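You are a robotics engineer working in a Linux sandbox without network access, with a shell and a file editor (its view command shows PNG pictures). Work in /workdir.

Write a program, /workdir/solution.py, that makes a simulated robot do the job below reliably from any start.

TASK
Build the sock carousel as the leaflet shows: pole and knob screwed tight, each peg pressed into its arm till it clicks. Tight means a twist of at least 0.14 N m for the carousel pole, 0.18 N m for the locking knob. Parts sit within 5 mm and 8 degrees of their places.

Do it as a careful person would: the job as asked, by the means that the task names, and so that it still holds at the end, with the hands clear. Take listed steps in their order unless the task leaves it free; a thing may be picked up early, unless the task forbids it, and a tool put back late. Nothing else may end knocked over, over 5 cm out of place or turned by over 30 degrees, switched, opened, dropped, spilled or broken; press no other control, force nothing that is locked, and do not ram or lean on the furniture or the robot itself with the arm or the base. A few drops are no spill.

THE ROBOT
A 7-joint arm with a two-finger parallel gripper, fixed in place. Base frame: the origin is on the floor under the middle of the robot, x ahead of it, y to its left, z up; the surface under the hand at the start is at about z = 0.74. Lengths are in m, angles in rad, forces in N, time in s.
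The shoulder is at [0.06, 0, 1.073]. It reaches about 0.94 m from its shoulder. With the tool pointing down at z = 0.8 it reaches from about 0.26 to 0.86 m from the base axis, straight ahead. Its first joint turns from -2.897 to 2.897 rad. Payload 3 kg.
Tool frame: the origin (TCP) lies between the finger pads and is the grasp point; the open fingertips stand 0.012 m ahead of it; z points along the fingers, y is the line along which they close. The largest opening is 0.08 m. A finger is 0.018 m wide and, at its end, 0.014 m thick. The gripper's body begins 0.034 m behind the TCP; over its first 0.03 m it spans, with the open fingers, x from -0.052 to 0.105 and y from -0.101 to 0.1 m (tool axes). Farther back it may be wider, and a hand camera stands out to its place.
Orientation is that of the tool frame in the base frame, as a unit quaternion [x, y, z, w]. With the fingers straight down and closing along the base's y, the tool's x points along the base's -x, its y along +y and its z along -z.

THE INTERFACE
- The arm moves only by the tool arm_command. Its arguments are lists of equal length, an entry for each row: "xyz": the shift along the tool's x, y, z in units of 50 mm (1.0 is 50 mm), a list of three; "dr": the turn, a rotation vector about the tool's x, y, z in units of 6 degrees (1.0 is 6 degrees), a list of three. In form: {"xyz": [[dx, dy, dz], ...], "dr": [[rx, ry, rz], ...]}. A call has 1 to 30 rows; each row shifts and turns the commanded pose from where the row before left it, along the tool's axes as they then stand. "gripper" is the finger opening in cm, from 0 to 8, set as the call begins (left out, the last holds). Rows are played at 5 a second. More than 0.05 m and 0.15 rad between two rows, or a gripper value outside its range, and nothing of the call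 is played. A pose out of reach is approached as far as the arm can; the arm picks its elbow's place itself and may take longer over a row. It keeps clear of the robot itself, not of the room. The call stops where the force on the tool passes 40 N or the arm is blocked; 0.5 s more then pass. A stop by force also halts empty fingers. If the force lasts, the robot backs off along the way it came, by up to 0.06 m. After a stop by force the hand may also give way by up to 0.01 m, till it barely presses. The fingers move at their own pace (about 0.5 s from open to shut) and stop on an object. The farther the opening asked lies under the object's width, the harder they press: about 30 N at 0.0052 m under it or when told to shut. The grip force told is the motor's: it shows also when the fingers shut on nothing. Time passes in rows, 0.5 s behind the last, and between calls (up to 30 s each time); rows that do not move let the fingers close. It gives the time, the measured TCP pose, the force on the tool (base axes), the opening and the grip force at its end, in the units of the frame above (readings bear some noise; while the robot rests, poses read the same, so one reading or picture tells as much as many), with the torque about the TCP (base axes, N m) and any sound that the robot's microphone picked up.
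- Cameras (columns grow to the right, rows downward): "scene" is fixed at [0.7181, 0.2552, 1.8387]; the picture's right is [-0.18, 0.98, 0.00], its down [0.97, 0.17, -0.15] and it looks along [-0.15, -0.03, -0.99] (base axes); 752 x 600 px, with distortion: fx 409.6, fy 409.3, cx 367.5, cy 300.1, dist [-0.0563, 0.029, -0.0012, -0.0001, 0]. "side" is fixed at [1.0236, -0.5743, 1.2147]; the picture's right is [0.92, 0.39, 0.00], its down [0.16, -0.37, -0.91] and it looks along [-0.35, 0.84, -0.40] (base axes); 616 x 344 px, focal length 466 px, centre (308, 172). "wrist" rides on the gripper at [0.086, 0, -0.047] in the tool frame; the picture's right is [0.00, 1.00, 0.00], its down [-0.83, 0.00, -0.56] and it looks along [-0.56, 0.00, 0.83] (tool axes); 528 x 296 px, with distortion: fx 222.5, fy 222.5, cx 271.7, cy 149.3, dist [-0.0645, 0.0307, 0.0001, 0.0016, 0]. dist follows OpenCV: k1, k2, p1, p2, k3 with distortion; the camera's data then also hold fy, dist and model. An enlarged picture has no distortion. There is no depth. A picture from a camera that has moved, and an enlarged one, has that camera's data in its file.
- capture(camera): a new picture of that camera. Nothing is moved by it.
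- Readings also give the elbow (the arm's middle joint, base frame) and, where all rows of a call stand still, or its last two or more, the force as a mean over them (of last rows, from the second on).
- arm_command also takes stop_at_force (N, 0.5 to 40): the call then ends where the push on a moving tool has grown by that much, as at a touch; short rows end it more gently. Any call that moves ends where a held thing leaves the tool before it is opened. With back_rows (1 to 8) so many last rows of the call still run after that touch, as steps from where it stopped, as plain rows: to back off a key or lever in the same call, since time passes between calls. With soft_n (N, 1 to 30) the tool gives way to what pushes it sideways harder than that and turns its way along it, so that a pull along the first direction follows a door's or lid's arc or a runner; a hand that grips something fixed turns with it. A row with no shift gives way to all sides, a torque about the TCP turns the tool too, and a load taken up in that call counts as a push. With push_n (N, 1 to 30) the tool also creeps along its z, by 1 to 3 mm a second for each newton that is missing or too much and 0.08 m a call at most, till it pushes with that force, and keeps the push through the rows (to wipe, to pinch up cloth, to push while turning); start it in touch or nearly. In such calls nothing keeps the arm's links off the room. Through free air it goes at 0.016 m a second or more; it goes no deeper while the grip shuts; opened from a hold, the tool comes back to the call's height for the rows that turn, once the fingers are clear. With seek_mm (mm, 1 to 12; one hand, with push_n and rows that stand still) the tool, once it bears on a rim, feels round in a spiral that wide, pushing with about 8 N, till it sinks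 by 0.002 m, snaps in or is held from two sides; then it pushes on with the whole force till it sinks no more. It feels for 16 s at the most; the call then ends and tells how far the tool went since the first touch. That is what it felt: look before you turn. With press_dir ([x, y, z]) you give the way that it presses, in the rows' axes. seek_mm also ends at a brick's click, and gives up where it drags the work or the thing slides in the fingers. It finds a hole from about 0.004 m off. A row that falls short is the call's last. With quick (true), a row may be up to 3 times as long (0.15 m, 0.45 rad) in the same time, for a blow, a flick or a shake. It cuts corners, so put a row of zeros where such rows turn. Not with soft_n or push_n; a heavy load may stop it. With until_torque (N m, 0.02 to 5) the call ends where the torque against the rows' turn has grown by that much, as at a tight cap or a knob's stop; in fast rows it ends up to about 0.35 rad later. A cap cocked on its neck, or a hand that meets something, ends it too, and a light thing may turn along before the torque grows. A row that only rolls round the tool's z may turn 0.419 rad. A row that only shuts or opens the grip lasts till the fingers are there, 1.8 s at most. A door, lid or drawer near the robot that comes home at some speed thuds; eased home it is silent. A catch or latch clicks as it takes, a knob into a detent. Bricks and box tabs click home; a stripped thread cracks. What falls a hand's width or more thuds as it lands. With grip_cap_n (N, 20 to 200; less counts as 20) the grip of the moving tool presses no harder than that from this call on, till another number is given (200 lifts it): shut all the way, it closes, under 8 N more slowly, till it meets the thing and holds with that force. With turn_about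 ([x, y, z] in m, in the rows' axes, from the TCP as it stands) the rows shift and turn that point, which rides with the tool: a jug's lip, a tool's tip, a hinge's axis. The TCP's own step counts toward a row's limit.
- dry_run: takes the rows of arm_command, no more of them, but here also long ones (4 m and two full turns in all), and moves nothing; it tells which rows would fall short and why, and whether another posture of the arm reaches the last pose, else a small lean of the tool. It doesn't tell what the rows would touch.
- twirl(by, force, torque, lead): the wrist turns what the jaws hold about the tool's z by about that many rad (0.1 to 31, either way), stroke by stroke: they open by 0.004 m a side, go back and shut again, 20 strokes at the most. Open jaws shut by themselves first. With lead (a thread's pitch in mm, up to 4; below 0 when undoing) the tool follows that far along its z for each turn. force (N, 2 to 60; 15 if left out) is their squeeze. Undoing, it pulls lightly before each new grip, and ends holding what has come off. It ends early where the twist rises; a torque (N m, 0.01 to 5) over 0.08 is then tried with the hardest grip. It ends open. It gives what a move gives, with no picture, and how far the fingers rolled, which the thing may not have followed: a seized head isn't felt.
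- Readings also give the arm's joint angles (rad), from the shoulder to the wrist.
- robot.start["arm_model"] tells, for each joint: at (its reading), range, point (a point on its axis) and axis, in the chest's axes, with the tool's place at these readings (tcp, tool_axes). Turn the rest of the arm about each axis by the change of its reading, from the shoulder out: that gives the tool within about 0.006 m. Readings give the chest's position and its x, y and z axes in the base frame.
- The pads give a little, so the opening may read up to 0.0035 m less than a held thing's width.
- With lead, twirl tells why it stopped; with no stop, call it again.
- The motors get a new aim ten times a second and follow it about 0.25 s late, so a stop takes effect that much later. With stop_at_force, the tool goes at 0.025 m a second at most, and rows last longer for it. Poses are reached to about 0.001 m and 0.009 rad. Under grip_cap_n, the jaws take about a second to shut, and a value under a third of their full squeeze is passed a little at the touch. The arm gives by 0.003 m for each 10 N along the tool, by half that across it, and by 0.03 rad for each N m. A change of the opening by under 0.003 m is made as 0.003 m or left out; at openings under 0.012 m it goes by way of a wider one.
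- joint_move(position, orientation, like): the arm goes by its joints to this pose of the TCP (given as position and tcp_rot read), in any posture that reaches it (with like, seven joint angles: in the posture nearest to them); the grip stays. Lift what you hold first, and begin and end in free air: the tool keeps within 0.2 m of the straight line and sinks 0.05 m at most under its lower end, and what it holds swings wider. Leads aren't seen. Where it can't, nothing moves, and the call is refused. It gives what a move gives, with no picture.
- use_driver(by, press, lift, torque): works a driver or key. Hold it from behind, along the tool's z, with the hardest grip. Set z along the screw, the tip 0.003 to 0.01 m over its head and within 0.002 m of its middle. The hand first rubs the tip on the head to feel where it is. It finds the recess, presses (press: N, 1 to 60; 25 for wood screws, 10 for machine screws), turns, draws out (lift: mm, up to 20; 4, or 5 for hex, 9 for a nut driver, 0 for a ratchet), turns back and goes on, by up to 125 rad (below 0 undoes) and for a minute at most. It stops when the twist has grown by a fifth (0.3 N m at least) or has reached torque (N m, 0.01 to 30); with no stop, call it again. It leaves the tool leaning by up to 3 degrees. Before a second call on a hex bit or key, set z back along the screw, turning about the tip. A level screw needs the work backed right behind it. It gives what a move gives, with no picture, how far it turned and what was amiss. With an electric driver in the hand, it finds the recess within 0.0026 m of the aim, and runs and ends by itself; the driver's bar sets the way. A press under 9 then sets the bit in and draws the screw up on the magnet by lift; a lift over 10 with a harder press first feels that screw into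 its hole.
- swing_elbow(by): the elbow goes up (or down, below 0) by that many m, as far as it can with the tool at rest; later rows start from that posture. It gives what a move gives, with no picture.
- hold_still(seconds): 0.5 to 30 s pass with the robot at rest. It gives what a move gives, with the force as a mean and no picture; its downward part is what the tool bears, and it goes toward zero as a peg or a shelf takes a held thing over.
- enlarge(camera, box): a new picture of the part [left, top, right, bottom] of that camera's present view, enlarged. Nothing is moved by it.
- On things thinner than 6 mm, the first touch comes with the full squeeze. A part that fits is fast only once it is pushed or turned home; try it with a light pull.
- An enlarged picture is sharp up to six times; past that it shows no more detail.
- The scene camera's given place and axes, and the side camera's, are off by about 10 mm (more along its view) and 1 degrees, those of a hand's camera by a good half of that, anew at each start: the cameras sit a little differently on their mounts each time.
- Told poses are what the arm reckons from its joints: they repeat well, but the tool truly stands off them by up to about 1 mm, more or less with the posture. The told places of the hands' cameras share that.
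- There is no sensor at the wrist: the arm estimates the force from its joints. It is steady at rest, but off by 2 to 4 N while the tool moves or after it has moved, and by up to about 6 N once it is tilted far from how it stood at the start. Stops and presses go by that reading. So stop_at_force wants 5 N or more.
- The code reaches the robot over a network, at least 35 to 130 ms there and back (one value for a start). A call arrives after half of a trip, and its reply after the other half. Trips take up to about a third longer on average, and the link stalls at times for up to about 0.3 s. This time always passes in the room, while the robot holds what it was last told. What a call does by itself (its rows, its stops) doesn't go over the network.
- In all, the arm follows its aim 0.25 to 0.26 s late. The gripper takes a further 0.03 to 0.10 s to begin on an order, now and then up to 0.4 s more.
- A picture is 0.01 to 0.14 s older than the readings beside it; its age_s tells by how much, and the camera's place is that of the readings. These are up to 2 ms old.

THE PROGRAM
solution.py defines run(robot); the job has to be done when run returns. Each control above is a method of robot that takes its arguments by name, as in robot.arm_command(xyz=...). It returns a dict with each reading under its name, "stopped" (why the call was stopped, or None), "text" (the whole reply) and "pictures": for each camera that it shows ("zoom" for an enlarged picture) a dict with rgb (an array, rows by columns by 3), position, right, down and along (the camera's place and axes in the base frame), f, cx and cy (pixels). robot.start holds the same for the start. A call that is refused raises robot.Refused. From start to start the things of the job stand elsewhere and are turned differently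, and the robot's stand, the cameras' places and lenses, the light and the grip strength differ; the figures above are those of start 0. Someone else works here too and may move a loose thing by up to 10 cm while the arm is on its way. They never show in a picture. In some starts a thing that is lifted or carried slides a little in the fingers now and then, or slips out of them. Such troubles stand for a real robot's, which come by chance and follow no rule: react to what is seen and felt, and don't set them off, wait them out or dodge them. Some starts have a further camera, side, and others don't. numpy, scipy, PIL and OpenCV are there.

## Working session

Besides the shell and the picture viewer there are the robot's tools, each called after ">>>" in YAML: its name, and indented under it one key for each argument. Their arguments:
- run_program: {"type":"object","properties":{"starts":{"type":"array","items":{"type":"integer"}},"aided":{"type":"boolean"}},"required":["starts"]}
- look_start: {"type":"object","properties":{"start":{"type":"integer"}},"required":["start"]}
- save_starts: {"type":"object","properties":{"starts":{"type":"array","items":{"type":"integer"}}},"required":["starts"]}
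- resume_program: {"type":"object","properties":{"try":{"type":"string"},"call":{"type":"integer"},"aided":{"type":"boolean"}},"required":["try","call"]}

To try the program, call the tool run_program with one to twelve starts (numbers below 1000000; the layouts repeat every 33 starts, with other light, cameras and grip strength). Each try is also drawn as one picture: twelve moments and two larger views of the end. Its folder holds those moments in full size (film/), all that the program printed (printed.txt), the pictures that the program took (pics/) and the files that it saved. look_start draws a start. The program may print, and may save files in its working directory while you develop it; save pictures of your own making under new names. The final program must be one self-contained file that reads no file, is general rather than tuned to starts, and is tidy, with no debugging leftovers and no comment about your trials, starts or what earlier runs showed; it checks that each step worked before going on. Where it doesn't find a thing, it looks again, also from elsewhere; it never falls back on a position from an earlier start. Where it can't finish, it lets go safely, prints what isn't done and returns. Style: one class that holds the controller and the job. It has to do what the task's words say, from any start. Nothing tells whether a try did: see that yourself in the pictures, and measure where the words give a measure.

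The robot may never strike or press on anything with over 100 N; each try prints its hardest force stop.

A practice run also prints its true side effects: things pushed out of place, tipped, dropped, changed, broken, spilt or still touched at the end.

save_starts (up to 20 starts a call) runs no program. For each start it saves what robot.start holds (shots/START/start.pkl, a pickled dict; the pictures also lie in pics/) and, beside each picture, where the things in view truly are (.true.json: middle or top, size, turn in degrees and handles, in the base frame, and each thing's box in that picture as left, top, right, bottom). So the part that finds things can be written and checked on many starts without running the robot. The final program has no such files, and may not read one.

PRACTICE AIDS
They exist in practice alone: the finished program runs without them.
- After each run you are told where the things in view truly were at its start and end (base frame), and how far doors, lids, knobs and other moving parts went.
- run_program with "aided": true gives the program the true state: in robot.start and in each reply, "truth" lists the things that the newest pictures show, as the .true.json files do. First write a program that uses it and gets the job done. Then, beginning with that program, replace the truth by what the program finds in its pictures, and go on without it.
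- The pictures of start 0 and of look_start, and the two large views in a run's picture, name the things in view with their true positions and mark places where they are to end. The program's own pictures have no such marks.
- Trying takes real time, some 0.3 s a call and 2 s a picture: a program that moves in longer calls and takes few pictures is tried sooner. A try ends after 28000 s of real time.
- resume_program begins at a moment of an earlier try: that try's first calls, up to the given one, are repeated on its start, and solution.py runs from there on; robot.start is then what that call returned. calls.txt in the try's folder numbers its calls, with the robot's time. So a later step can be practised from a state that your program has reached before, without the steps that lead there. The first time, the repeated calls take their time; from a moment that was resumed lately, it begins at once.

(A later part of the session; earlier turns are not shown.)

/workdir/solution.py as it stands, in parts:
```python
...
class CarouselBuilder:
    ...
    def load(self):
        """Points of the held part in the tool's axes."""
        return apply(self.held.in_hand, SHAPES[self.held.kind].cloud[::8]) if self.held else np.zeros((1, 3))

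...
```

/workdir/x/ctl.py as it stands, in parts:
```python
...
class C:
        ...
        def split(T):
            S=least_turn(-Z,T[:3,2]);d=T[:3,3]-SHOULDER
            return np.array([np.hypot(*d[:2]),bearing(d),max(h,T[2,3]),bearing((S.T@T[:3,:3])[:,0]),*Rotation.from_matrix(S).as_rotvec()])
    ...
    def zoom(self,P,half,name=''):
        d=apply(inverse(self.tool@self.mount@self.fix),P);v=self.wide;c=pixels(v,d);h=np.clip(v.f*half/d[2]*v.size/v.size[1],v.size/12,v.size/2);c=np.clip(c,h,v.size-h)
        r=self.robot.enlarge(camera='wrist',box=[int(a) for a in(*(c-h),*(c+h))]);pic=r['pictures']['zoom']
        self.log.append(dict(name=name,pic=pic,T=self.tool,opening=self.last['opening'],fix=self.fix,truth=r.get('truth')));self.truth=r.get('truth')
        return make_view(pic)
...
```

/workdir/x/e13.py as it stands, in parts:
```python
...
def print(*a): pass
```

>>> run_program:
  starts: [137,138,139,140,141,142,143,144,145,146]

```text
start 137: the program ran to its end; ended at 1298 s after 516 calls; force stops 0; side effects: none; picture: runs/061_start137/film.png
truly, at the start (base frame, m): weighted carousel foot middle [0.581, 0.304, 0.761], turned 55.0 degrees; slotted hub middle [0.809, 0.149, 0.764], turned 135.0 degrees; carousel arm middle [0.287, 0.369, 0.755], turned -22.0 degrees; carousel arm middle [0.309, 0.421, 0.755], turned -22.0 degrees; carousel arm middle [0.33, 0.473, 0.755], turned -22.0 degrees; carousel arm middle [0.351, 0.525, 0.755], turned -22.0 degrees; carousel arm middle [0.372, 0.577, 0.755], turned -22.0 degrees; carousel pole middle [0.961, 0.075, 0.83], turned -132.0 degrees; locking knob middle [0.893, 0.032, 0.76], turned -71.0 degrees; swivel peg middle [0.689, 0.048, 0.777], turned -38.0 degrees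; swivel peg middle [0.729, 0.017, 0.777], turned -38.0 degrees; swivel peg middle [0.84, -0.023, 0.752], turned 147.0 degrees; swivel peg middle [0.794, 0.035, 0.752], turned 61.0 degrees; swivel peg middle [0.839, -0.075, 0.752], turned 95.0 degrees; green arm tray middle [0.33, 0.473, 0.746], turned -22.0 degrees
truly, at the end (base frame, m): weighted carousel foot middle [0.58, 0.303, 0.761], turned 52.0 degrees; slotted hub middle [0.58, 0.303, 0.91], turned -146.0 degrees; carousel arm middle [0.515, 0.354, 0.904], turned 142.0 degrees; carousel arm middle [0.608, 0.38, 0.904], turned 70.0 degrees; carousel arm middle [0.662, 0.299, 0.904], turned -2.0 degrees; carousel arm middle [0.511, 0.257, 0.904], turned -146.0 degrees; carousel arm middle [0.601, 0.223, 0.904], turned -75.0 degrees; carousel pole middle [0.58, 0.303, 0.856], turned 46.0 degrees; locking knob middle [0.58, 0.303, 0.933], turned 117.0 degrees; swivel peg middle [0.627, 0.431, 0.885], turned 142.0 degrees; swivel peg middle [0.716, 0.297, 0.885], turned -144.0 degrees; swivel peg middle [0.471, 0.387, 0.885], turned -73.0 degrees; swivel peg middle [0.615, 0.171, 0.885], turned 22.0 degrees; swivel peg middle [0.466, 0.227, 0.885], turned 172.0 degrees; green peg tray middle [0.831, 0.071, 0.767], turned -37.0 degrees
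The carousel is built.

start 138: the program ran to its end; ended at 1000 s after 440 calls; force stops 0; side effects: none; picture: runs/061_start138/film.png
truly, at the start (base frame, m): weighted carousel foot middle [0.366, 0.599, 0.761], turned 174.0 degrees; slotted hub middle [0.569, 0.588, 0.764], turned 87.0 degrees; carousel arm middle [0.035, 0.498, 0.755], turned -19.0 degrees; carousel arm middle [0.054, 0.551, 0.755], turned -19.0 degrees; carousel arm middle [0.072, 0.604, 0.755], turned -19.0 degrees; carousel arm middle [0.09, 0.657, 0.755], turned -19.0 degrees; carousel arm middle [0.108, 0.71, 0.755], turned -19.0 degrees; carousel pole middle [0.613, 0.479, 0.759], turned -173.0 degrees; locking knob middle [0.697, 0.436, 0.76], turned -101.0 degrees; swivel peg middle [0.498, 0.424, 0.777], turned -15.0 degrees; swivel peg middle [0.546, 0.411, 0.777], turned -15.0 degrees; swivel peg middle [0.733, 0.505, 0.756], turned 165.0 degrees; swivel peg middle [0.676, 0.565, 0.752], turned -104.0 degrees; swivel peg middle [0.618, 0.524, 0.752], turned 77.0 degrees; green peg tray middle [0.621, 0.5, 0.767], turned -15.0 degrees
truly, at the end (base frame, m): weighted carousel foot middle [0.367, 0.597, 0.761], turned 172.0 degrees; slotted hub middle [0.368, 0.597, 0.91], turned -116.0 degrees; carousel arm middle [0.427, 0.54, 0.904], turned -44.0 degrees; carousel arm middle [0.332, 0.523, 0.904], turned -116.0 degrees; carousel arm middle [0.44, 0.636, 0.904], turned 29.0 degrees; carousel arm middle [0.286, 0.609, 0.904], turned 172.0 degrees; carousel arm middle [0.354, 0.678, 0.904], turned 99.0 degrees; carousel pole middle [0.367, 0.597, 0.856], turned 147.0 degrees; locking knob middle [0.367, 0.597, 0.933], turned -130.0 degrees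; swivel peg middle [0.345, 0.732, 0.885], turned -73.0 degrees; swivel peg middle [0.488, 0.662, 0.885], turned -157.0 degrees; swivel peg middle [0.308, 0.474, 0.885], turned -8.0 degrees; swivel peg middle [0.232, 0.616, 0.885], turned 161.0 degrees; swivel peg middle [0.466, 0.503, 0.885], turned -4.0 degrees
The carousel is built.

start 139: the program ran to its end; ended at 1272 s after 499 calls; force stops 0; side effects: none; picture: runs/061_start139/film.png
truly, at the start (base frame, m): weighted carousel foot middle [0.484, 0.411, 0.761], turned 4.0 degrees; slotted hub middle [0.716, 0.291, 0.764], turned 85.0 degrees; carousel arm middle [0.179, 0.394, 0.755], turned -33.0 degrees; carousel arm middle [0.21, 0.441, 0.755], turned -33.0 degrees; carousel arm middle [0.241, 0.488, 0.755], turned -33.0 degrees; carousel arm middle [0.271, 0.535, 0.755], turned -33.0 degrees; carousel arm middle [0.302, 0.581, 0.755], turned -33.0 degrees; carousel pole middle [0.843, 0.233, 0.83], turned -36.0 degrees; locking knob middle [0.755, 0.175, 0.76], turned 33.0 degrees; swivel peg middle [0.585, 0.167, 0.777], turned -36.0 degrees; swivel peg middle [0.625, 0.137, 0.777], turned -36.0 degrees; swivel peg middle [0.802, 0.121, 0.752], turned -144.0 degrees; swivel peg middle [0.84, 0.171, 0.752], turned -141.0 degrees; swivel peg middle [0.72, 0.038, 0.752], turned -35.0 degrees; green peg tray middle [0.727, 0.193, 0.767], turned -36.0 degrees
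truly, at the end (base frame, m): weighted carousel foot middle [0.483, 0.411, 0.761], turned 3.0 degrees; slotted hub middle [0.482, 0.411, 0.91], turned -136.0 degrees; carousel arm middle [0.423, 0.354, 0.904], turned -136.0 degrees; carousel arm middle [0.41, 0.449, 0.904], turned 152.0 degrees; carousel arm middle [0.564, 0.423, 0.904], turned 9.0 degrees; carousel arm middle [0.518, 0.336, 0.904], turned -64.0 degrees; carousel arm middle [0.497, 0.491, 0.904], turned 80.0 degrees; carousel pole middle [0.483, 0.411, 0.856], turned 172.0 degrees; locking knob middle [0.483, 0.411, 0.933], turned 178.0 degrees; swivel peg middle [0.506, 0.545, 0.885], turned -52.0 degrees; swivel peg middle [0.617, 0.432, 0.885], turned 157.0 degrees; swivel peg middle [0.362, 0.475, 0.885], turned 42.0 degrees; swivel peg middle [0.541, 0.287, 0.885], turned 42.0 degrees; swivel peg middle [0.384, 0.316, 0.885], turned -28.0 degrees
The carousel is built.

start 140: the program ran to its end; ended at 1167 s after 496 calls; force stops 0; side effects: none; picture: runs/061_start140/film.png
truly, at the start (base frame, m): weighted carousel foot middle [0.51, 0.287, 0.761], turned 120.0 degrees; slotted hub middle [0.723, 0.342, 0.76], turned -131.0 degrees; carousel arm middle [0.164, 0.362, 0.755], turned -52.0 degrees; carousel arm middle [0.208, 0.397, 0.755], turned -52.0 degrees; carousel arm middle [0.251, 0.432, 0.755], turned -52.0 degrees; carousel arm middle [0.295, 0.467, 0.755], turned -52.0 degrees; carousel arm middle [0.339, 0.501, 0.755], turned -52.0 degrees; carousel pole middle [0.886, 0.16, 0.83], turned -33.0 degrees; locking knob middle [0.752, 0.097, 0.76], turned -108.0 degrees; swivel peg middle [0.632, 0.079, 0.777], turned -33.0 degrees; swivel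 peg middle [0.675, 0.052, 0.777], turned -33.0 degrees; swivel peg middle [0.856, 0.059, 0.752], turned -115.0 degrees; swivel peg middle [0.839, 0.014, 0.753], turned 54.0 degrees; swivel peg middle [0.82, 0.136, 0.752], turned 121.0 degrees; green arm tray middle [0.251, 0.432, 0.746], turned -52.0 degrees
truly, at the end (base frame, m): weighted carousel foot middle [0.507, 0.285, 0.761], turned 116.0 degrees; slotted hub middle [0.507, 0.285, 0.91], turned -4.0 degrees; carousel arm middle [0.528, 0.205, 0.904], turned -76.0 degrees; carousel arm middle [0.445, 0.338, 0.904], turned 140.0 degrees; carousel arm middle [0.589, 0.279, 0.904], turned -4.0 degrees; carousel arm middle [0.437, 0.242, 0.904], turned -148.0 degrees; carousel arm middle [0.539, 0.361, 0.904], turned 67.0 degrees; carousel pole middle [0.507, 0.285, 0.856], turned -158.0 degrees; locking knob middle [0.507, 0.285, 0.933], turned -139.0 degrees; swivel peg middle [0.56, 0.411, 0.885], turned 157.0 degrees; swivel peg middle [0.644, 0.276, 0.885], turned 169.0 degrees; swivel peg middle [0.403, 0.373, 0.885], turned 39.0 degrees; swivel peg middle [0.391, 0.213, 0.885], turned -38.0 degrees; swivel peg middle [0.541, 0.152, 0.885], turned 4.0 degrees
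The carousel is built.

start 141: the program ran to its end; ended at 1198 s after 470 calls; force stops 0; side effects: none; picture: runs/061_start141/film.png
truly, at the start (base frame, m): weighted carousel foot middle [0.386, 0.582, 0.761], turned -85.0 degrees; slotted hub middle [0.57, 0.478, 0.764], turned -22.0 degrees; carousel arm middle [0.091, 0.582, 0.755], turned -7.0 degrees; carousel arm middle [0.099, 0.638, 0.755], turned -7.0 degrees; carousel arm middle [0.106, 0.694, 0.755], turned -7.0 degrees; carousel arm middle [0.113, 0.749, 0.755], turned -7.0 degrees; carousel arm middle [0.12, 0.805, 0.755], turned -7.0 degrees; carousel pole middle [0.669, 0.361, 0.759], turned -83.0 degrees; locking knob middle [0.565, 0.38, 0.76], turned 61.0 degrees; swivel peg middle [0.453, 0.321, 0.777], turned -22.0 degrees; swivel peg middle [0.499, 0.302, 0.777], turned -22.0 degrees; swivel peg middle [0.557, 0.301, 0.752], turned -22.0 degrees; swivel peg middle [0.768, 0.388, 0.749], turned 129.0 degrees; swivel peg middle [0.669, 0.427, 0.752], turned -34.0 degrees; green peg tray middle [0.585, 0.38, 0.767], turned -22.0 degrees
truly, at the end (base frame, m): weighted carousel foot middle [0.387, 0.582, 0.761], turned -86.0 degrees; slotted hub middle [0.387, 0.582, 0.91], turned 104.0 degrees; carousel arm middle [0.305, 0.587, 0.904], turned 177.0 degrees; carousel arm middle [0.368, 0.662, 0.904], turned 104.0 degrees; carousel arm middle [0.452, 0.53, 0.904], turned -38.0 degrees; carousel arm middle [0.457, 0.625, 0.904], turned 32.0 degrees; carousel arm middle [0.357, 0.505, 0.904], turned -111.0 degrees; carousel pole middle [0.387, 0.582, 0.856], turned 28.0 degrees; locking knob middle [0.387, 0.582, 0.933], turned -140.0 degrees; swivel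 peg middle [0.503, 0.654, 0.885], turned 15.0 degrees; swivel peg middle [0.355, 0.714, 0.885], turned 31.0 degrees; swivel peg middle [0.337, 0.455, 0.885], turned 5.0 degrees; swivel peg middle [0.251, 0.59, 0.885], turned 168.0 degrees; swivel peg middle [0.494, 0.496, 0.885], turned -20.0 degrees
The carousel is built.

start 142: the program ran to its end; ended at 1272 s after 520 calls; force stops 0; side effects: none; picture: runs/061_start142/film.png
truly, at the start (base frame, m): weighted carousel foot middle [0.633, 0.331, 0.761], turned -121.0 degrees; slotted hub middle [0.864, 0.213, 0.764], turned -99.0 degrees; carousel arm middle [0.349, 0.476, 0.755], turned -53.0 degrees; carousel arm middle [0.394, 0.509, 0.755], turned -53.0 degrees; carousel arm middle [0.439, 0.542, 0.755], turned -53.0 degrees; carousel arm middle [0.484, 0.576, 0.755], turned -53.0 degrees; carousel arm middle [0.529, 0.609, 0.755], turned -53.0 degrees; carousel pole middle [0.918, 0.074, 0.759], turned 80.0 degrees; locking knob middle [0.809, 0.089, 0.76], turned -139.0 degrees; swivel peg middle [0.687, 0.112, 0.777], turned -57.0 degrees; swivel peg middle [0.714, 0.07, 0.777], turned -57.0 degrees; swivel peg middle [0.845, -0.036, 0.756], turned 117.0 degrees; swivel peg middle [0.768, -0.014, 0.777], turned -57.0 degrees; swivel peg middle [0.86, 0.025, 0.752], turned 99.0 degrees; green peg tray middle [0.83, 0.085, 0.767], turned -57.0 degrees
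truly, at the end (base frame, m): weighted carousel foot middle [0.704, 0.333, 0.761], turned -123.0 degrees; slotted hub middle [0.704, 0.332, 0.91], turned -145.0 degrees; carousel arm middle [0.639, 0.382, 0.904], turned 142.0 degrees; carousel arm middle [0.729, 0.254, 0.904], turned -72.0 degrees; carousel arm middle [0.786, 0.331, 0.904], turned -1.0 degrees; carousel arm middle [0.731, 0.41, 0.904], turned 71.0 degrees; carousel arm middle [0.637, 0.284, 0.904], turned -144.0 degrees; carousel pole middle [0.704, 0.333, 0.856], turned 104.0 degrees; locking knob middle [0.704, 0.333, 0.933], turned -132.0 degrees; swivel peg middle [0.749, 0.461, 0.885], turned 10.0 degrees; swivel peg middle [0.745, 0.202, 0.885], turned -161.0 degrees; swivel peg middle [0.595, 0.415, 0.885], turned -145.0 degrees; swivel peg middle [0.841, 0.33, 0.885], turned -156.0 degrees; swivel peg middle [0.594, 0.251, 0.885], turned -23.0 degrees; green peg tray middle [0.828, 0.084, 0.767], turned -57.0 degrees
The carousel is built.

start 143: the program ran to its end; ended at 984 s after 438 calls; force stops 0; side effects: none; picture: runs/061_start143/film.png
truly, at the start (base frame, m): weighted carousel foot middle [0.469, 0.413, 0.761], turned -177.0 degrees; slotted hub middle [0.719, 0.306, 0.764], turned -113.0 degrees; carousel arm middle [0.162, 0.455, 0.755], turned -26.0 degrees; carousel arm middle [0.186, 0.505, 0.755], turned -26.0 degrees; carousel arm middle [0.211, 0.556, 0.755], turned -26.0 degrees; carousel arm middle [0.235, 0.606, 0.755], turned -26.0 degrees; carousel arm middle [0.259, 0.657, 0.755], turned -26.0 degrees; carousel pole middle [0.845, 0.197, 0.83], turned -8.0 degrees; locking knob middle [0.704, 0.1, 0.76], turned 51.0 degrees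; swivel peg middle [0.581, 0.135, 0.777], turned -27.0 degrees; swivel peg middle [0.626, 0.113, 0.777], turned -27.0 degrees; swivel peg middle [0.77, 0.098, 0.753], turned 20.0 degrees; swivel peg middle [0.807, 0.227, 0.752], turned 172.0 degrees; swivel peg middle [0.775, 0.198, 0.752], turned -2.0 degrees
truly, at the end (base frame, m): weighted carousel foot middle [0.468, 0.413, 0.761], turned 178.0 degrees; slotted hub middle [0.467, 0.413, 0.91], turned 2.0 degrees; carousel arm middle [0.496, 0.335, 0.904], turned -70.0 degrees; carousel arm middle [0.399, 0.458, 0.904], turned 147.0 degrees; carousel arm middle [0.403, 0.362, 0.904], turned -141.0 degrees; carousel arm middle [0.55, 0.417, 0.904], turned 4.0 degrees; carousel arm middle [0.489, 0.492, 0.904], turned 76.0 degrees; carousel pole middle [0.468, 0.413, 0.856], turned -148.0 degrees; locking knob middle [0.468, 0.413, 0.933], turned 11.0 degrees; swivel peg middle [0.502, 0.545, 0.885], turned 1.0 degrees; swivel peg middle [0.604, 0.42, 0.885], turned -1.0 degrees; swivel peg middle [0.353, 0.488, 0.885], turned -128.0 degrees; swivel peg middle [0.361, 0.327, 0.885], turned -31.0 degrees; swivel peg middle [0.515, 0.284, 0.885], turned 18.0 degrees
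The carousel is built.

start 144: the program ran to its end; ended at 1122 s after 478 calls; force stops 0; side effects: none; picture: runs/061_start144/film.png
truly, at the start (base frame, m): weighted carousel foot middle [0.598, 0.294, 0.761], turned -176.0 degrees; slotted hub middle [0.778, 0.214, 0.764], turned 78.0 degrees; carousel arm middle [0.315, 0.307, 0.755], turned -7.0 degrees; carousel arm middle [0.322, 0.363, 0.755], turned -7.0 degrees; carousel arm middle [0.329, 0.418, 0.755], turned -7.0 degrees; carousel arm middle [0.336, 0.474, 0.755], turned -7.0 degrees; carousel arm middle [0.344, 0.53, 0.755], turned -7.0 degrees; carousel pole middle [0.907, 0.092, 0.759], turned 55.0 degrees; locking knob middle [0.853, 0.142, 0.76], turned 68.0 degrees; swivel peg middle [0.648, 0.072, 0.777], turned -34.0 degrees; swivel peg middle [0.69, 0.044, 0.777], turned -34.0 degrees; swivel peg middle [0.869, 0.019, 0.756], turned 130.0 degrees; swivel peg middle [0.81, 0.056, 0.752], turned 165.0 degrees; swivel peg middle [0.885, -0.054, 0.748], turned 154.0 degrees; green arm tray middle [0.329, 0.418, 0.746], turned -7.0 degrees
truly, at the end (base frame, m): weighted carousel foot middle [0.598, 0.294, 0.761], turned 179.0 degrees; slotted hub middle [0.598, 0.294, 0.91], turned -81.0 degrees; carousel arm middle [0.612, 0.213, 0.904], turned -80.0 degrees; carousel arm middle [0.634, 0.368, 0.904], turned 64.0 degrees; carousel arm middle [0.539, 0.351, 0.904], turned 137.0 degrees; carousel arm middle [0.679, 0.283, 0.904], turned -7.0 degrees; carousel arm middle [0.525, 0.255, 0.904], turned -152.0 degrees; carousel pole middle [0.598, 0.294, 0.856], turned -51.0 degrees; locking knob middle [0.598, 0.294, 0.933], turned -98.0 degrees; swivel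 peg middle [0.658, 0.417, 0.885], turned -7.0 degrees; swivel peg middle [0.733, 0.276, 0.885], turned -19.0 degrees; swivel peg middle [0.499, 0.388, 0.885], turned 129.0 degrees; swivel peg middle [0.622, 0.159, 0.885], turned 26.0 degrees; swivel peg middle [0.477, 0.23, 0.885], turned -33.0 degrees
The carousel is built.

start 145: the program ran to its end; ended at 1317 s after 534 calls; force stops 0; side effects: none; picture: runs/061_start145/film.png
truly, at the start (base frame, m): weighted carousel foot middle [0.339, 0.63, 0.761], turned -44.0 degrees; slotted hub middle [0.6, 0.587, 0.764], turned -23.0 degrees; carousel arm middle [0.068, 0.563, 0.755], turned -7.0 degrees; carousel arm middle [0.075, 0.619, 0.755], turned -7.0 degrees; carousel arm middle [0.081, 0.674, 0.755], turned -7.0 degrees; carousel arm middle [0.088, 0.73, 0.755], turned -7.0 degrees; carousel arm middle [0.095, 0.785, 0.755], turned -7.0 degrees; carousel pole middle [0.71, 0.46, 0.759], turned -81.0 degrees; locking knob middle [0.637, 0.486, 0.76], turned -2.0 degrees; swivel peg middle [0.524, 0.4, 0.777], turned -2.0 degrees; swivel peg middle [0.574, 0.398, 0.777], turned -2.0 degrees; swivel peg middle [0.686, 0.364, 0.756], turned 73.0 degrees; swivel peg middle [0.667, 0.43, 0.752], turned -180.0 degrees; swivel peg middle [0.725, 0.547, 0.752], turned -106.0 degrees; green arm tray middle [0.081, 0.674, 0.746], turned -7.0 degrees
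truly, at the end (base frame, m): weighted carousel foot middle [0.298, 0.592, 0.761], turned -44.0 degrees; slotted hub middle [0.298, 0.592, 0.91], turned 105.0 degrees; carousel arm middle [0.216, 0.596, 0.904], turned 177.0 degrees; carousel arm middle [0.366, 0.637, 0.904], turned 34.0 degrees; carousel arm middle [0.362, 0.54, 0.904], turned -39.0 degrees; carousel arm middle [0.276, 0.671, 0.904], turned 105.0 degrees; carousel arm middle [0.268, 0.515, 0.904], turned -111.0 degrees; carousel pole middle [0.298, 0.592, 0.856], turned 44.0 degrees; locking knob middle [0.298, 0.592, 0.933], turned -81.0 degrees; swivel peg middle [0.412, 0.667, 0.885], turned 64.0 degrees; swivel peg middle [0.262, 0.724, 0.885], turned 50.0 degrees; swivel peg middle [0.404, 0.507, 0.885], turned 9.0 degrees; swivel peg middle [0.249, 0.465, 0.885], turned 13.0 degrees; swivel peg middle [0.161, 0.599, 0.885], turned 97.0 degrees
The carousel is built.

start 146: the program ran to its end; ended at 1025 s after 452 calls; force stops 0; side effects: none; picture: runs/061_start146/film.png
truly, at the start (base frame, m): weighted carousel foot middle [0.486, 0.475, 0.761], turned 98.0 degrees; slotted hub middle [0.699, 0.322, 0.764], turned -42.0 degrees; carousel arm middle [0.179, 0.573, 0.755], turned -42.0 degrees; carousel arm middle [0.217, 0.615, 0.755], turned -42.0 degrees; carousel arm middle [0.254, 0.657, 0.755], turned -42.0 degrees; carousel arm middle [0.291, 0.699, 0.755], turned -42.0 degrees; carousel arm middle [0.329, 0.74, 0.755], turned -42.0 degrees; carousel pole middle [0.798, 0.253, 0.83], turned -42.0 degrees; locking knob middle [0.728, 0.189, 0.76], turned 136.0 degrees; swivel peg middle [0.535, 0.214, 0.777], turned -42.0 degrees; swivel peg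 middle [0.572, 0.18, 0.777], turned -42.0 degrees; swivel peg middle [0.689, 0.238, 0.752], turned 81.0 degrees; swivel peg middle [0.815, 0.218, 0.753], turned 155.0 degrees; swivel peg middle [0.739, 0.275, 0.752], turned 65.0 degrees; green arm tray middle [0.254, 0.657, 0.746], turned -42.0 degrees
truly, at the end (base frame, m): weighted carousel foot middle [0.486, 0.474, 0.761], turned 96.0 degrees; slotted hub middle [0.486, 0.474, 0.91], turned -55.0 degrees; carousel arm middle [0.409, 0.501, 0.904], turned 161.0 degrees; carousel arm middle [0.565, 0.499, 0.904], turned 18.0 degrees; carousel arm middle [0.534, 0.407, 0.904], turned -55.0 degrees; carousel arm middle [0.487, 0.557, 0.904], turned 90.0 degrees; carousel arm middle [0.437, 0.409, 0.904], turned -127.0 degrees; carousel pole middle [0.486, 0.474, 0.856], turned 91.0 degrees; locking knob middle [0.486, 0.474, 0.933], turned 51.0 degrees; swivel peg middle [0.487, 0.611, 0.885], turned -169.0 degrees; swivel peg middle [0.617, 0.516, 0.885], turned 144.0 degrees; swivel peg middle [0.565, 0.363, 0.885], turned -23.0 degrees; swivel peg middle [0.404, 0.366, 0.885], turned -94.0 degrees; swivel peg middle [0.357, 0.519, 0.885], turned 59.0 degrees
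The carousel is built.
```

```bash
cd /workdir && ls runs/061_start142 runs/061_start142/film; ls runs/061_start142/pics | head -8; ls runs/061_start142/pics | wc -l; sed -n 1,5p runs/061_start142/calls.txt; cat pv.py; cat $(ls runs/061_start142/pics/*zoom*.json | head -1)
```

```text
runs/061_start142:
calls.txt
film
film.png
pics
printed.txt
solution.py

runs/061_start142/film:
00_0s.png
01_26s.png
02_63s.png
03_88s.png
04_143s.png
05_220s.png
06_374s.png
07_462s.png
08_573s.png
09_830s.png
10_1081s.png
11_1272s.png
000_scene.json
000_scene.png
000_side.json
000_side.png
000_wrist.json
000_wrist.png
003_zoom.json
003_zoom.png
236
1 1.4 s arm_command
2 2.9 s arm_command
3 3.0 s enlarge
4 6.7 s arm_command
5 6.8 s enlarge
import cv2,glob,numpy as np,sys
run=sys.argv[1];lo,hi=int(sys.argv[2]),int(sys.argv[3]);step=int(sys.argv[4]) if len(sys.argv)>4 else 1
fs=[f for f in sorted(glob.glob(f'/workdir/runs/{run}/pics/*zoom.png')) if lo<=int(f[-12:-9])<=hi][::step][:20]
ims=[]
for f in fs:
    im=cv2.resize(cv2.imread(f),(400,224),interpolation=cv2.INTER_AREA);cv2.putText(im,f[-12:-9],(3,16),0,.6,(0,255,255),2);ims.append(im)
ims+=[ims[0]*0]*(-len(ims)%4)
cv2.imwrite('/workdir/v/a.png',np.vstack([np.hstack(ims[k:k+4]) for k in range(0,len(ims),4)]))
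{"position": [0.4177, 0.0846, 1.2612], "right": [0.0006, 1.0, 0.0001], "down": [0.8279, -0.0005, 0.5609], "along": [0.5609, -0.0003, -0.8279], "f": 216.3, "cx": 272.5, "cy": 149.4, "age_s": 0.076}
```

View /workdir/runs/061_start142/film.png

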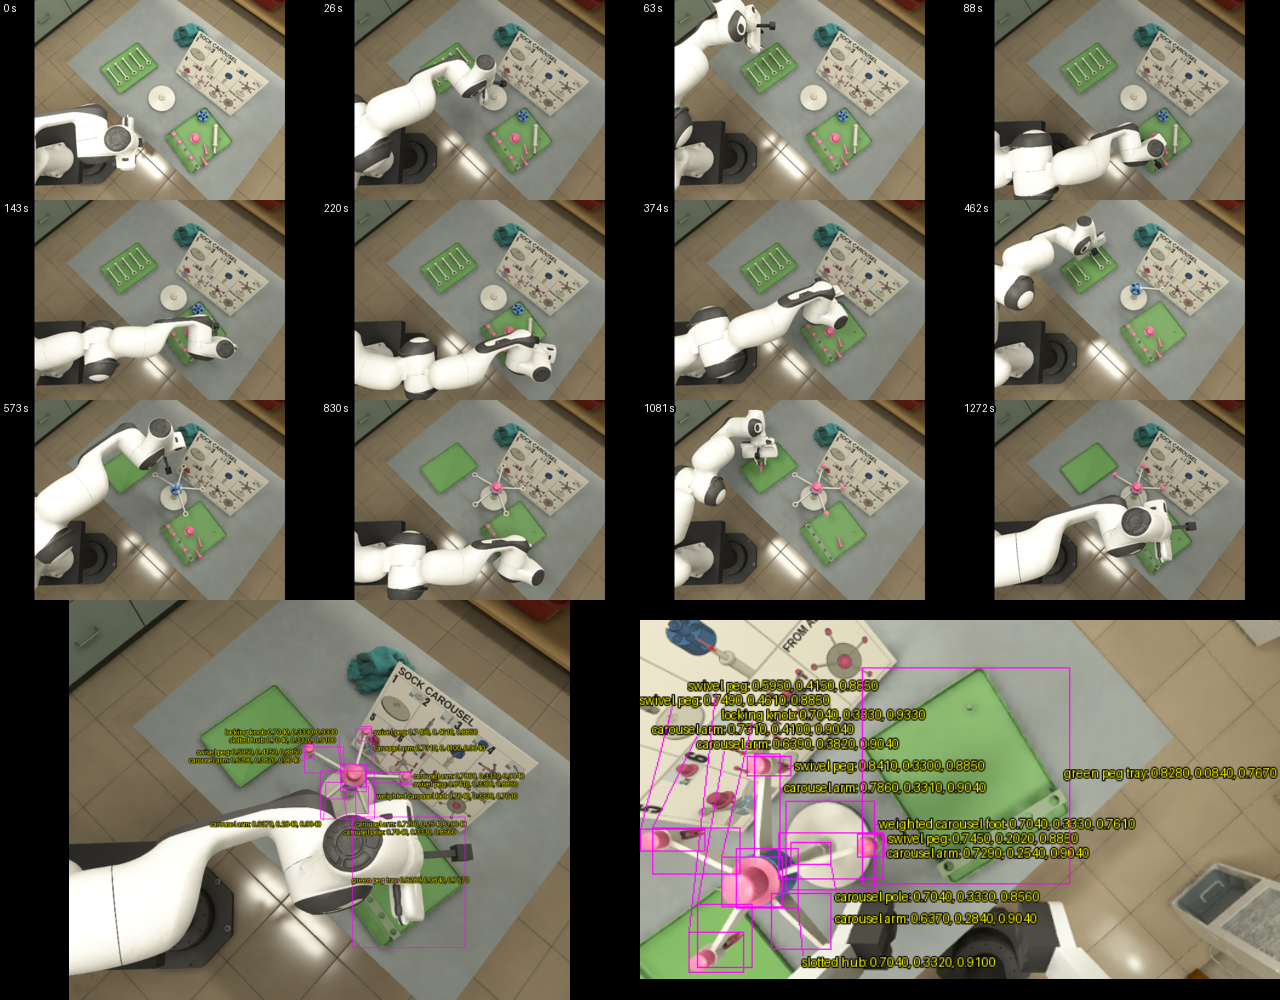

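View /workdir/runs/061_start145/film.png

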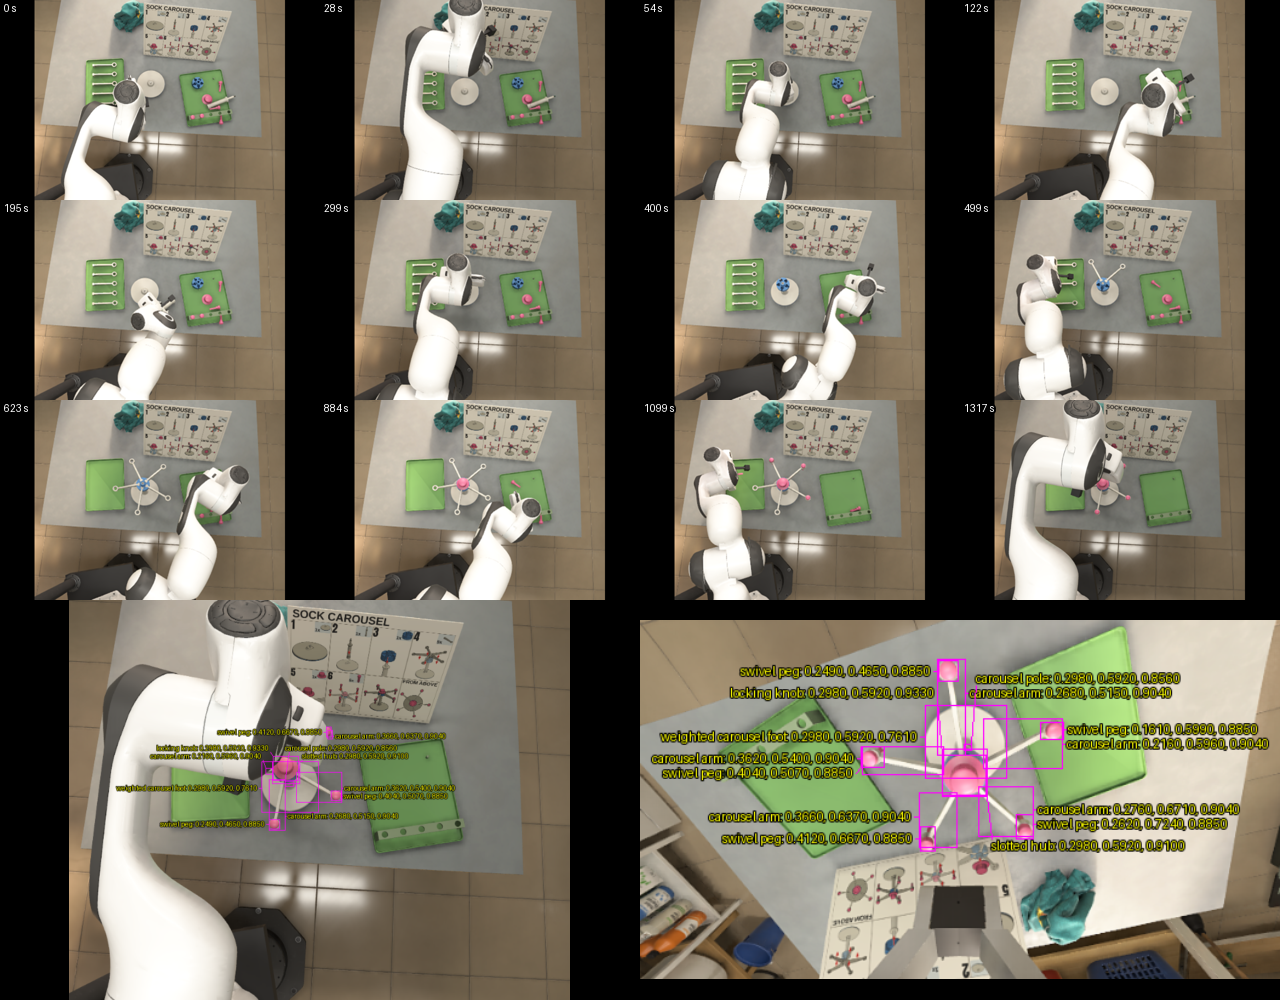

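```bash
cd /workdir && cmp solution.py runs/061_start146/solution.py && echo same && cat > /tmp/w.py <<'E'
import json,glob,numpy as np
feet={137:(.58,.303),138:(.367,.597),139:(.483,.411),140:(.507,.285),141:(.387,.582),142:(.704,.333),143:(.468,.413),144:(.598,.294),145:(.298,.592),146:(.486,.474)}
for s,foot in feet.items():
    calls=[l.split() for l in open(f'/workdir/runs/061_start{s}/calls.txt')];out=[]
    for f in sorted(glob.glob(f'/workdir/runs/061_start{s}/pics/*zoom.json')):
        j=json.load(open(f));n=int(f[-13:-10]);p=np.array(j['position']);a=np.array(j['along'])
        ray=a+np.array(j['right'])*(264-j['cx'])/j['f']+np.array(j['down'])*(148-j['cy'])/j['f']
        hit=p+ray*(0.82-p[2])/ray[2];d=np.linalg.norm(hit[:2]-foot)
        if j['f']<345 and p[2]>0.98 and n>20 and calls[n-2][3]!='enlarge': out.append('%d%s'%(n,'c' if d<0.06 else '*'))
    print(s,' '.join(out))
E
python3 /tmp/w.py
```

```text
sameTraceback (most recent call last):
  File "/tmp/w.py", line 9, in <module>
    if j['f']<345 and p[2]>0.98 and n>20 and calls[n-2][3]!='enlarge': out.append('%d%s'%(n,'c' if d<0.06 else '*'))
                                             ~~~~~^^^^^
IndexError: list index out of range
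```

```bash
cd /workdir && for s in 137 142 146; do wc -l runs/061_start$s/calls.txt; ls runs/061_start$s/pics | tail -2; grep -c enlarge runs/061_start$s/calls.txt; ls runs/061_start$s/pics | grep -c zoom.png; done; ls runs/061_start137/pics | grep zoom.png | head -12 | tr '\n' ' '; grep enlarge runs/061_start137/calls.txt | head -12 | cut -d' ' -f1 | tr '\n' ' '; python3 -c "
import cv2,glob
print(set(cv2.imread(f).shape for f in glob.glob('/workdir/runs/061_start137/pics/*zoom.png')))"
```

```text
516 runs/061_start137/calls.txt
558_zoom.json
558_zoom.png
110
110
520 runs/061_start142/calls.txt
564_zoom.json
564_zoom.png
115
115
452 runs/061_start146/calls.txt
490_zoom.json
490_zoom.png
99
99
003_zoom.png 006_zoom.png 008_zoom.png 011_zoom.png 013_zoom.png 016_zoom.png 018_zoom.png 021_zoom.png 023_zoom.png 026_zoom.png 030_zoom.png 040_zoom.png 3 5 7 9 11 13 15 17 19 21 24 32 {(296, 528, 3)}
```

```bash
cd /workdir && sed -i "s/ and calls\[n-2\]\[3\]!='enlarge'/ and j['f']>245/; s/n>20/n>36/" /tmp/w.py && python3 /tmp/w.py
```

```text
137 54* 67* 77c 105* 107* 114c 125c 128c 131c 163* 173c 176c 179c 203c 206c 209c 246* 260c 262c 267c 270* 282* 291c 293* 302c 314* 316* 325* 334c 345* 347* 354* 367c 391* 414c 459* 481c 525* 547c
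138 57* 68* 78c 104* 106* 113* 128c 131c 137c 160* 170c 173c 176c 186c 197c 200c 203c 212c 224* 228c 237* 248* 250* 255* 258* 269* 279c 281* 291c 311* 325c 344* 355c 368* 390c 413* 418* 423* 426* 434c 456* 479c
139 61* 72* 84c 111* 113* 121c 131c 135c 138c 152c 164* 167c 182* 195c 198c 207c 221c 224c 231c 260* 272* 274* 282* 286* 296* 305c 307* 316c 336* 349c 369* 383c 407* 428c 478c 519* 541c
140 50* 63* 73c 120c 147* 149* 156c 167c 172c 175c 210* 220c 223c 226c 247c 250c 253c 281* 292* 294* 299* 302* 313* 322c 324* 333c 344* 346* 355* 366c 378* 380* 389* 400c 411* 433c 456* 485c 512* 538c
141 69* 83* 93c 130c 133c 136c 165* 175c 178c 181c 199c 203c 206c 241* 254* 256* 262* 265* 275* 284c 286* 295c 306* 308* 317* 331c 341* 343* 351* 362c 374* 399c 402* 411c 435* 457c 489* 512c
142 44* 49* 62* 108* 120* 131c 158* 160* 166* 176c 179c 182c 213* 223c 226c 229c 249c 253c 256c 291* 304* 306* 311* 314* 324* 333c 335* 344c 365* 368* 380c 397* 400* 414c 425* 427* 434* 447c 475* 500c 523* 530* 555c 564*
143 53* 64* 74c 101* 103* 109* 119c 123c 126c 164* 174c 177c 180c 201c 204c 207c 238* 255c 257c 263c 266* 277* 286c 288* 297c 308* 310* 319* 333c 343* 345* 352* 364c 376* 404c 413* 433c 457* 476c
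144 62* 74* 84c 112* 115* 123c 133c 136c 139c 174* 192c 195c 198c 217c 220c 223c 253* 264c 266c 275c 278* 288* 297c 299* 308c 319* 321* 327* 340c 351* 353* 356* 359* 374c 398* 419c 444* 471c 495* 519c
145 51* 54* 95* 105* 116c 144c 147* 149* 157c 199* 222* 233c 236c 239c 262c 266c 269c 303* 317c 332* 334* 341* 344* 354* 363c 365* 374c 385* 387* 396* 408c 419* 421* 427* 439c 453* 477c 498* 522c 555* 577c
146 59* 72* 82c 108* 110* 115* 125c 128c 132c 165* 175c 178c 181c 204c 207c 210c 244* 265* 268* 278* 287c 289* 298c 310* 312* 322* 334c 345* 347* 356* 368c 379* 403c 415* 441c 465* 490c
```

```bash
cd /workdir && cat > /tmp/w.py <<'E'
import json,glob,numpy as np,cv2
ims=[]
for s in range(137,147):
    calls=[l.split() for l in open(f'/workdir/runs/061_start{s}/calls.txt')];out=[]
    en=[k for k,c in enumerate(calls) if c[3]=='enlarge']
    f0=json.load(open(f'/workdir/runs/061_start{s}/pics/000_wrist.json'))['f']
    for k,f in zip(en,sorted(glob.glob(f'/workdir/runs/061_start{s}/pics/*zoom.json'))):
        j=json.load(open(f));n=int(f[-13:-10]);p=np.array(j['position']);a=np.array(j['along'])
        d=(0.74-p[2])/a[2];half=148/j['f']*d
        if k>22 and calls[k-1][3]!='enlarge' and j['f']<1.23*f0 and a[2]<-0.6 and 0.28<d<0.46:
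            out.append('%d(t%s h%.2f)'%(n,calls[k][1][:-2],half));im=cv2.resize(cv2.imread(f[:-4]+'png'),(330,185),interpolation=cv2.INTER_AREA)
            cv2.putText(im,'%d:%d t%s'%(s,n,calls[k][1][:-2]),(3,16),0,.55,(0,255,255),2);ims.append(im)
    print(s,' '.join(out))
print(len(ims));ims=ims[:40];ims+=[ims[0]*0]*(-len(ims)%5)
cv2.imwrite('/workdir/v/a.png',np.vstack([np.hstack(ims[k:k+5]) for k in range(0,len(ims),5)]))
E
python3 /tmp/w.py
```

```text
137 128(t278 h0.17) 131(t279 h0.16) 140(t286 h0.20) 152(t311 h0.21) 155(t312 h0.21) 176(t340 h0.17) 179(t341 h0.17) 192(t356 h0.20) 206(t384 h0.17) 209(t385 h0.16) 215(t390 h0.20) 232(t421 h0.22) 235(t422 h0.21) 260(t476 h0.19) 262(t477 h0.19) 267(t481 h0.18) 322(t703 h0.17) 334(t716 h0.26) 351(t754 h0.17) 414(t898 h0.26) 434(t968 h0.23) 481(t1082 h0.26) 502(t1156 h0.25) 547(t1265 h0.26) 558(t1296 h0.23)
138 137(t272 h0.19) 151(t300 h0.18) 154(t301 h0.17) 186(t336 h0.19) 212(t371 h0.19) 224(t397 h0.18) 228(t398 h0.17) 325(t663 h0.25) 423(t869 h0.17) 434(t886 h0.25)
139 31(t49 h0.22) 152(t310 h0.18) 164(t337 h0.17) 167(t338 h0.17) 207(t398 h0.18) 231(t431 h0.18) 243(t457 h0.20) 246(t458 h0.20) 274(t514 h0.18) 349(t766 h0.25) 428(t956 h0.25) 478(t1087 h0.25) 495(t1147 h0.25)
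140 105(t206 h0.25) 118(t230 h0.27) 123(t235 h0.25) 134(t254 h0.25) 189(t340 h0.19) 201(t366 h0.19) 204(t367 h0.19) 236(t403 h0.20) 260(t435 h0.20) 272(t460 h0.19) 275(t461 h0.19) 292(t486 h0.20) 294(t487 h0.20) 352(t725 h0.17) 386(t785 h0.17) 485(t1010 h0.26)
141 42(t93 h0.25) 143(t328 h0.20) 156(t355 h0.21) 159(t356 h0.20) 187(t389 h0.20) 206(t420 h0.16) 220(t451 h0.20) 232(t478 h0.21) 235(t479 h0.21) 254(t511 h0.20) 256(t512 h0.19) 284(t695 h0.26) 295(t711 h0.26) 314(t750 h0.17) 331(t768 h0.26) 348(t805 h0.17) 362(t821 h0.26) 399(t902 h0.26) 411(t919 h0.26) 512(t1196 h0.26)
142 44(t62 h0.23) 49(t76 h0.23) 62(t98 h0.23) 79(t168 h0.25) 189(t450 h0.20) 201(t477 h0.21) 204(t478 h0.21) 239(t518 h0.20) 263(t551 h0.20) 276(t578 h0.19) 279(t580 h0.18) 304(t622 h0.20) 306(t623 h0.20) 380(t875 h0.26) 414(t932 h0.26) 430(t968 h0.16) 564(t1270 h0.23)
143 138(t263 h0.19) 151(t291 h0.18) 154(t292 h0.18) 190(t332 h0.19) 217(t368 h0.19) 229(t395 h0.21) 232(t396 h0.20) 255(t441 h0.18) 257(t442 h0.17) 316(t675 h0.16) 349(t726 h0.16) 404(t812 h0.26) 433(t862 h0.26)
144 146(t298 h0.20) 158(t323 h0.21) 161(t324 h0.21) 204(t382 h0.20) 229(t421 h0.20) 242(t447 h0.21) 245(t448 h0.21) 264(t479 h0.18) 266(t480 h0.18) 324(t698 h0.16) 356(t747 h0.16) 419(t881 h0.26) 471(t1008 h0.26) 519(t1118 h0.26)
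145 51(t70 h0.23) 54(t91 h0.23) 187(t455 h0.21) 190(t456 h0.20) 210(t483 h0.21) 213(t484 h0.20) 252(t530 h0.20) 279(t571 h0.20) 291(t597 h0.19) 294(t598 h0.19) 317(t631 h0.26) 320(t634 h0.25) 332(t658 h0.20) 334(t659 h0.20) 393(t904 h0.17) 424(t963 h0.17) 522(t1153 h0.26)
146 128(t284 h0.17) 132(t285 h0.16) 143(t298 h0.20) 156(t324 h0.20) 159(t325 h0.19) 178(t351 h0.17) 181(t352 h0.16) 191(t359 h0.21) 207(t386 h0.17) 210(t387 h0.16) 219(t401 h0.21) 232(t427 h0.20) 235(t428 h0.19) 255(t456 h0.21) 257(t457 h0.20) 265(t464 h0.20) 319(t692 h0.17) 353(t754 h0.17) 441(t911 h0.26)
164
```

```bash
cd /workdir && cat > /tmp/w2.py <<'E'
import glob,numpy as np,cv2
rows=[]
for s,n in ((137,434),(137,502),(139,495),(140,105),(140,123),(141,42),(142,79),(145,320)):
    fs=sorted(glob.glob(f'/workdir/runs/061_start{s}/pics/*zoom.png'));k=[int(f[-12:-9]) for f in fs].index(n);ims=[]
    for f in fs[k-2:k+3]:
        im=cv2.resize(cv2.imread(f),(330,185),interpolation=cv2.INTER_AREA);cv2.putText(im,'%d:%s'%(s,f[-12:-9]),(3,16),0,.55,(0,255,255),2);ims.append(im)
    rows.append(np.hstack(ims))
cv2.imwrite('/workdir/v/a.png',np.vstack(rows))
E
python3 /tmp/w2.py
```

```text
(no output)
```

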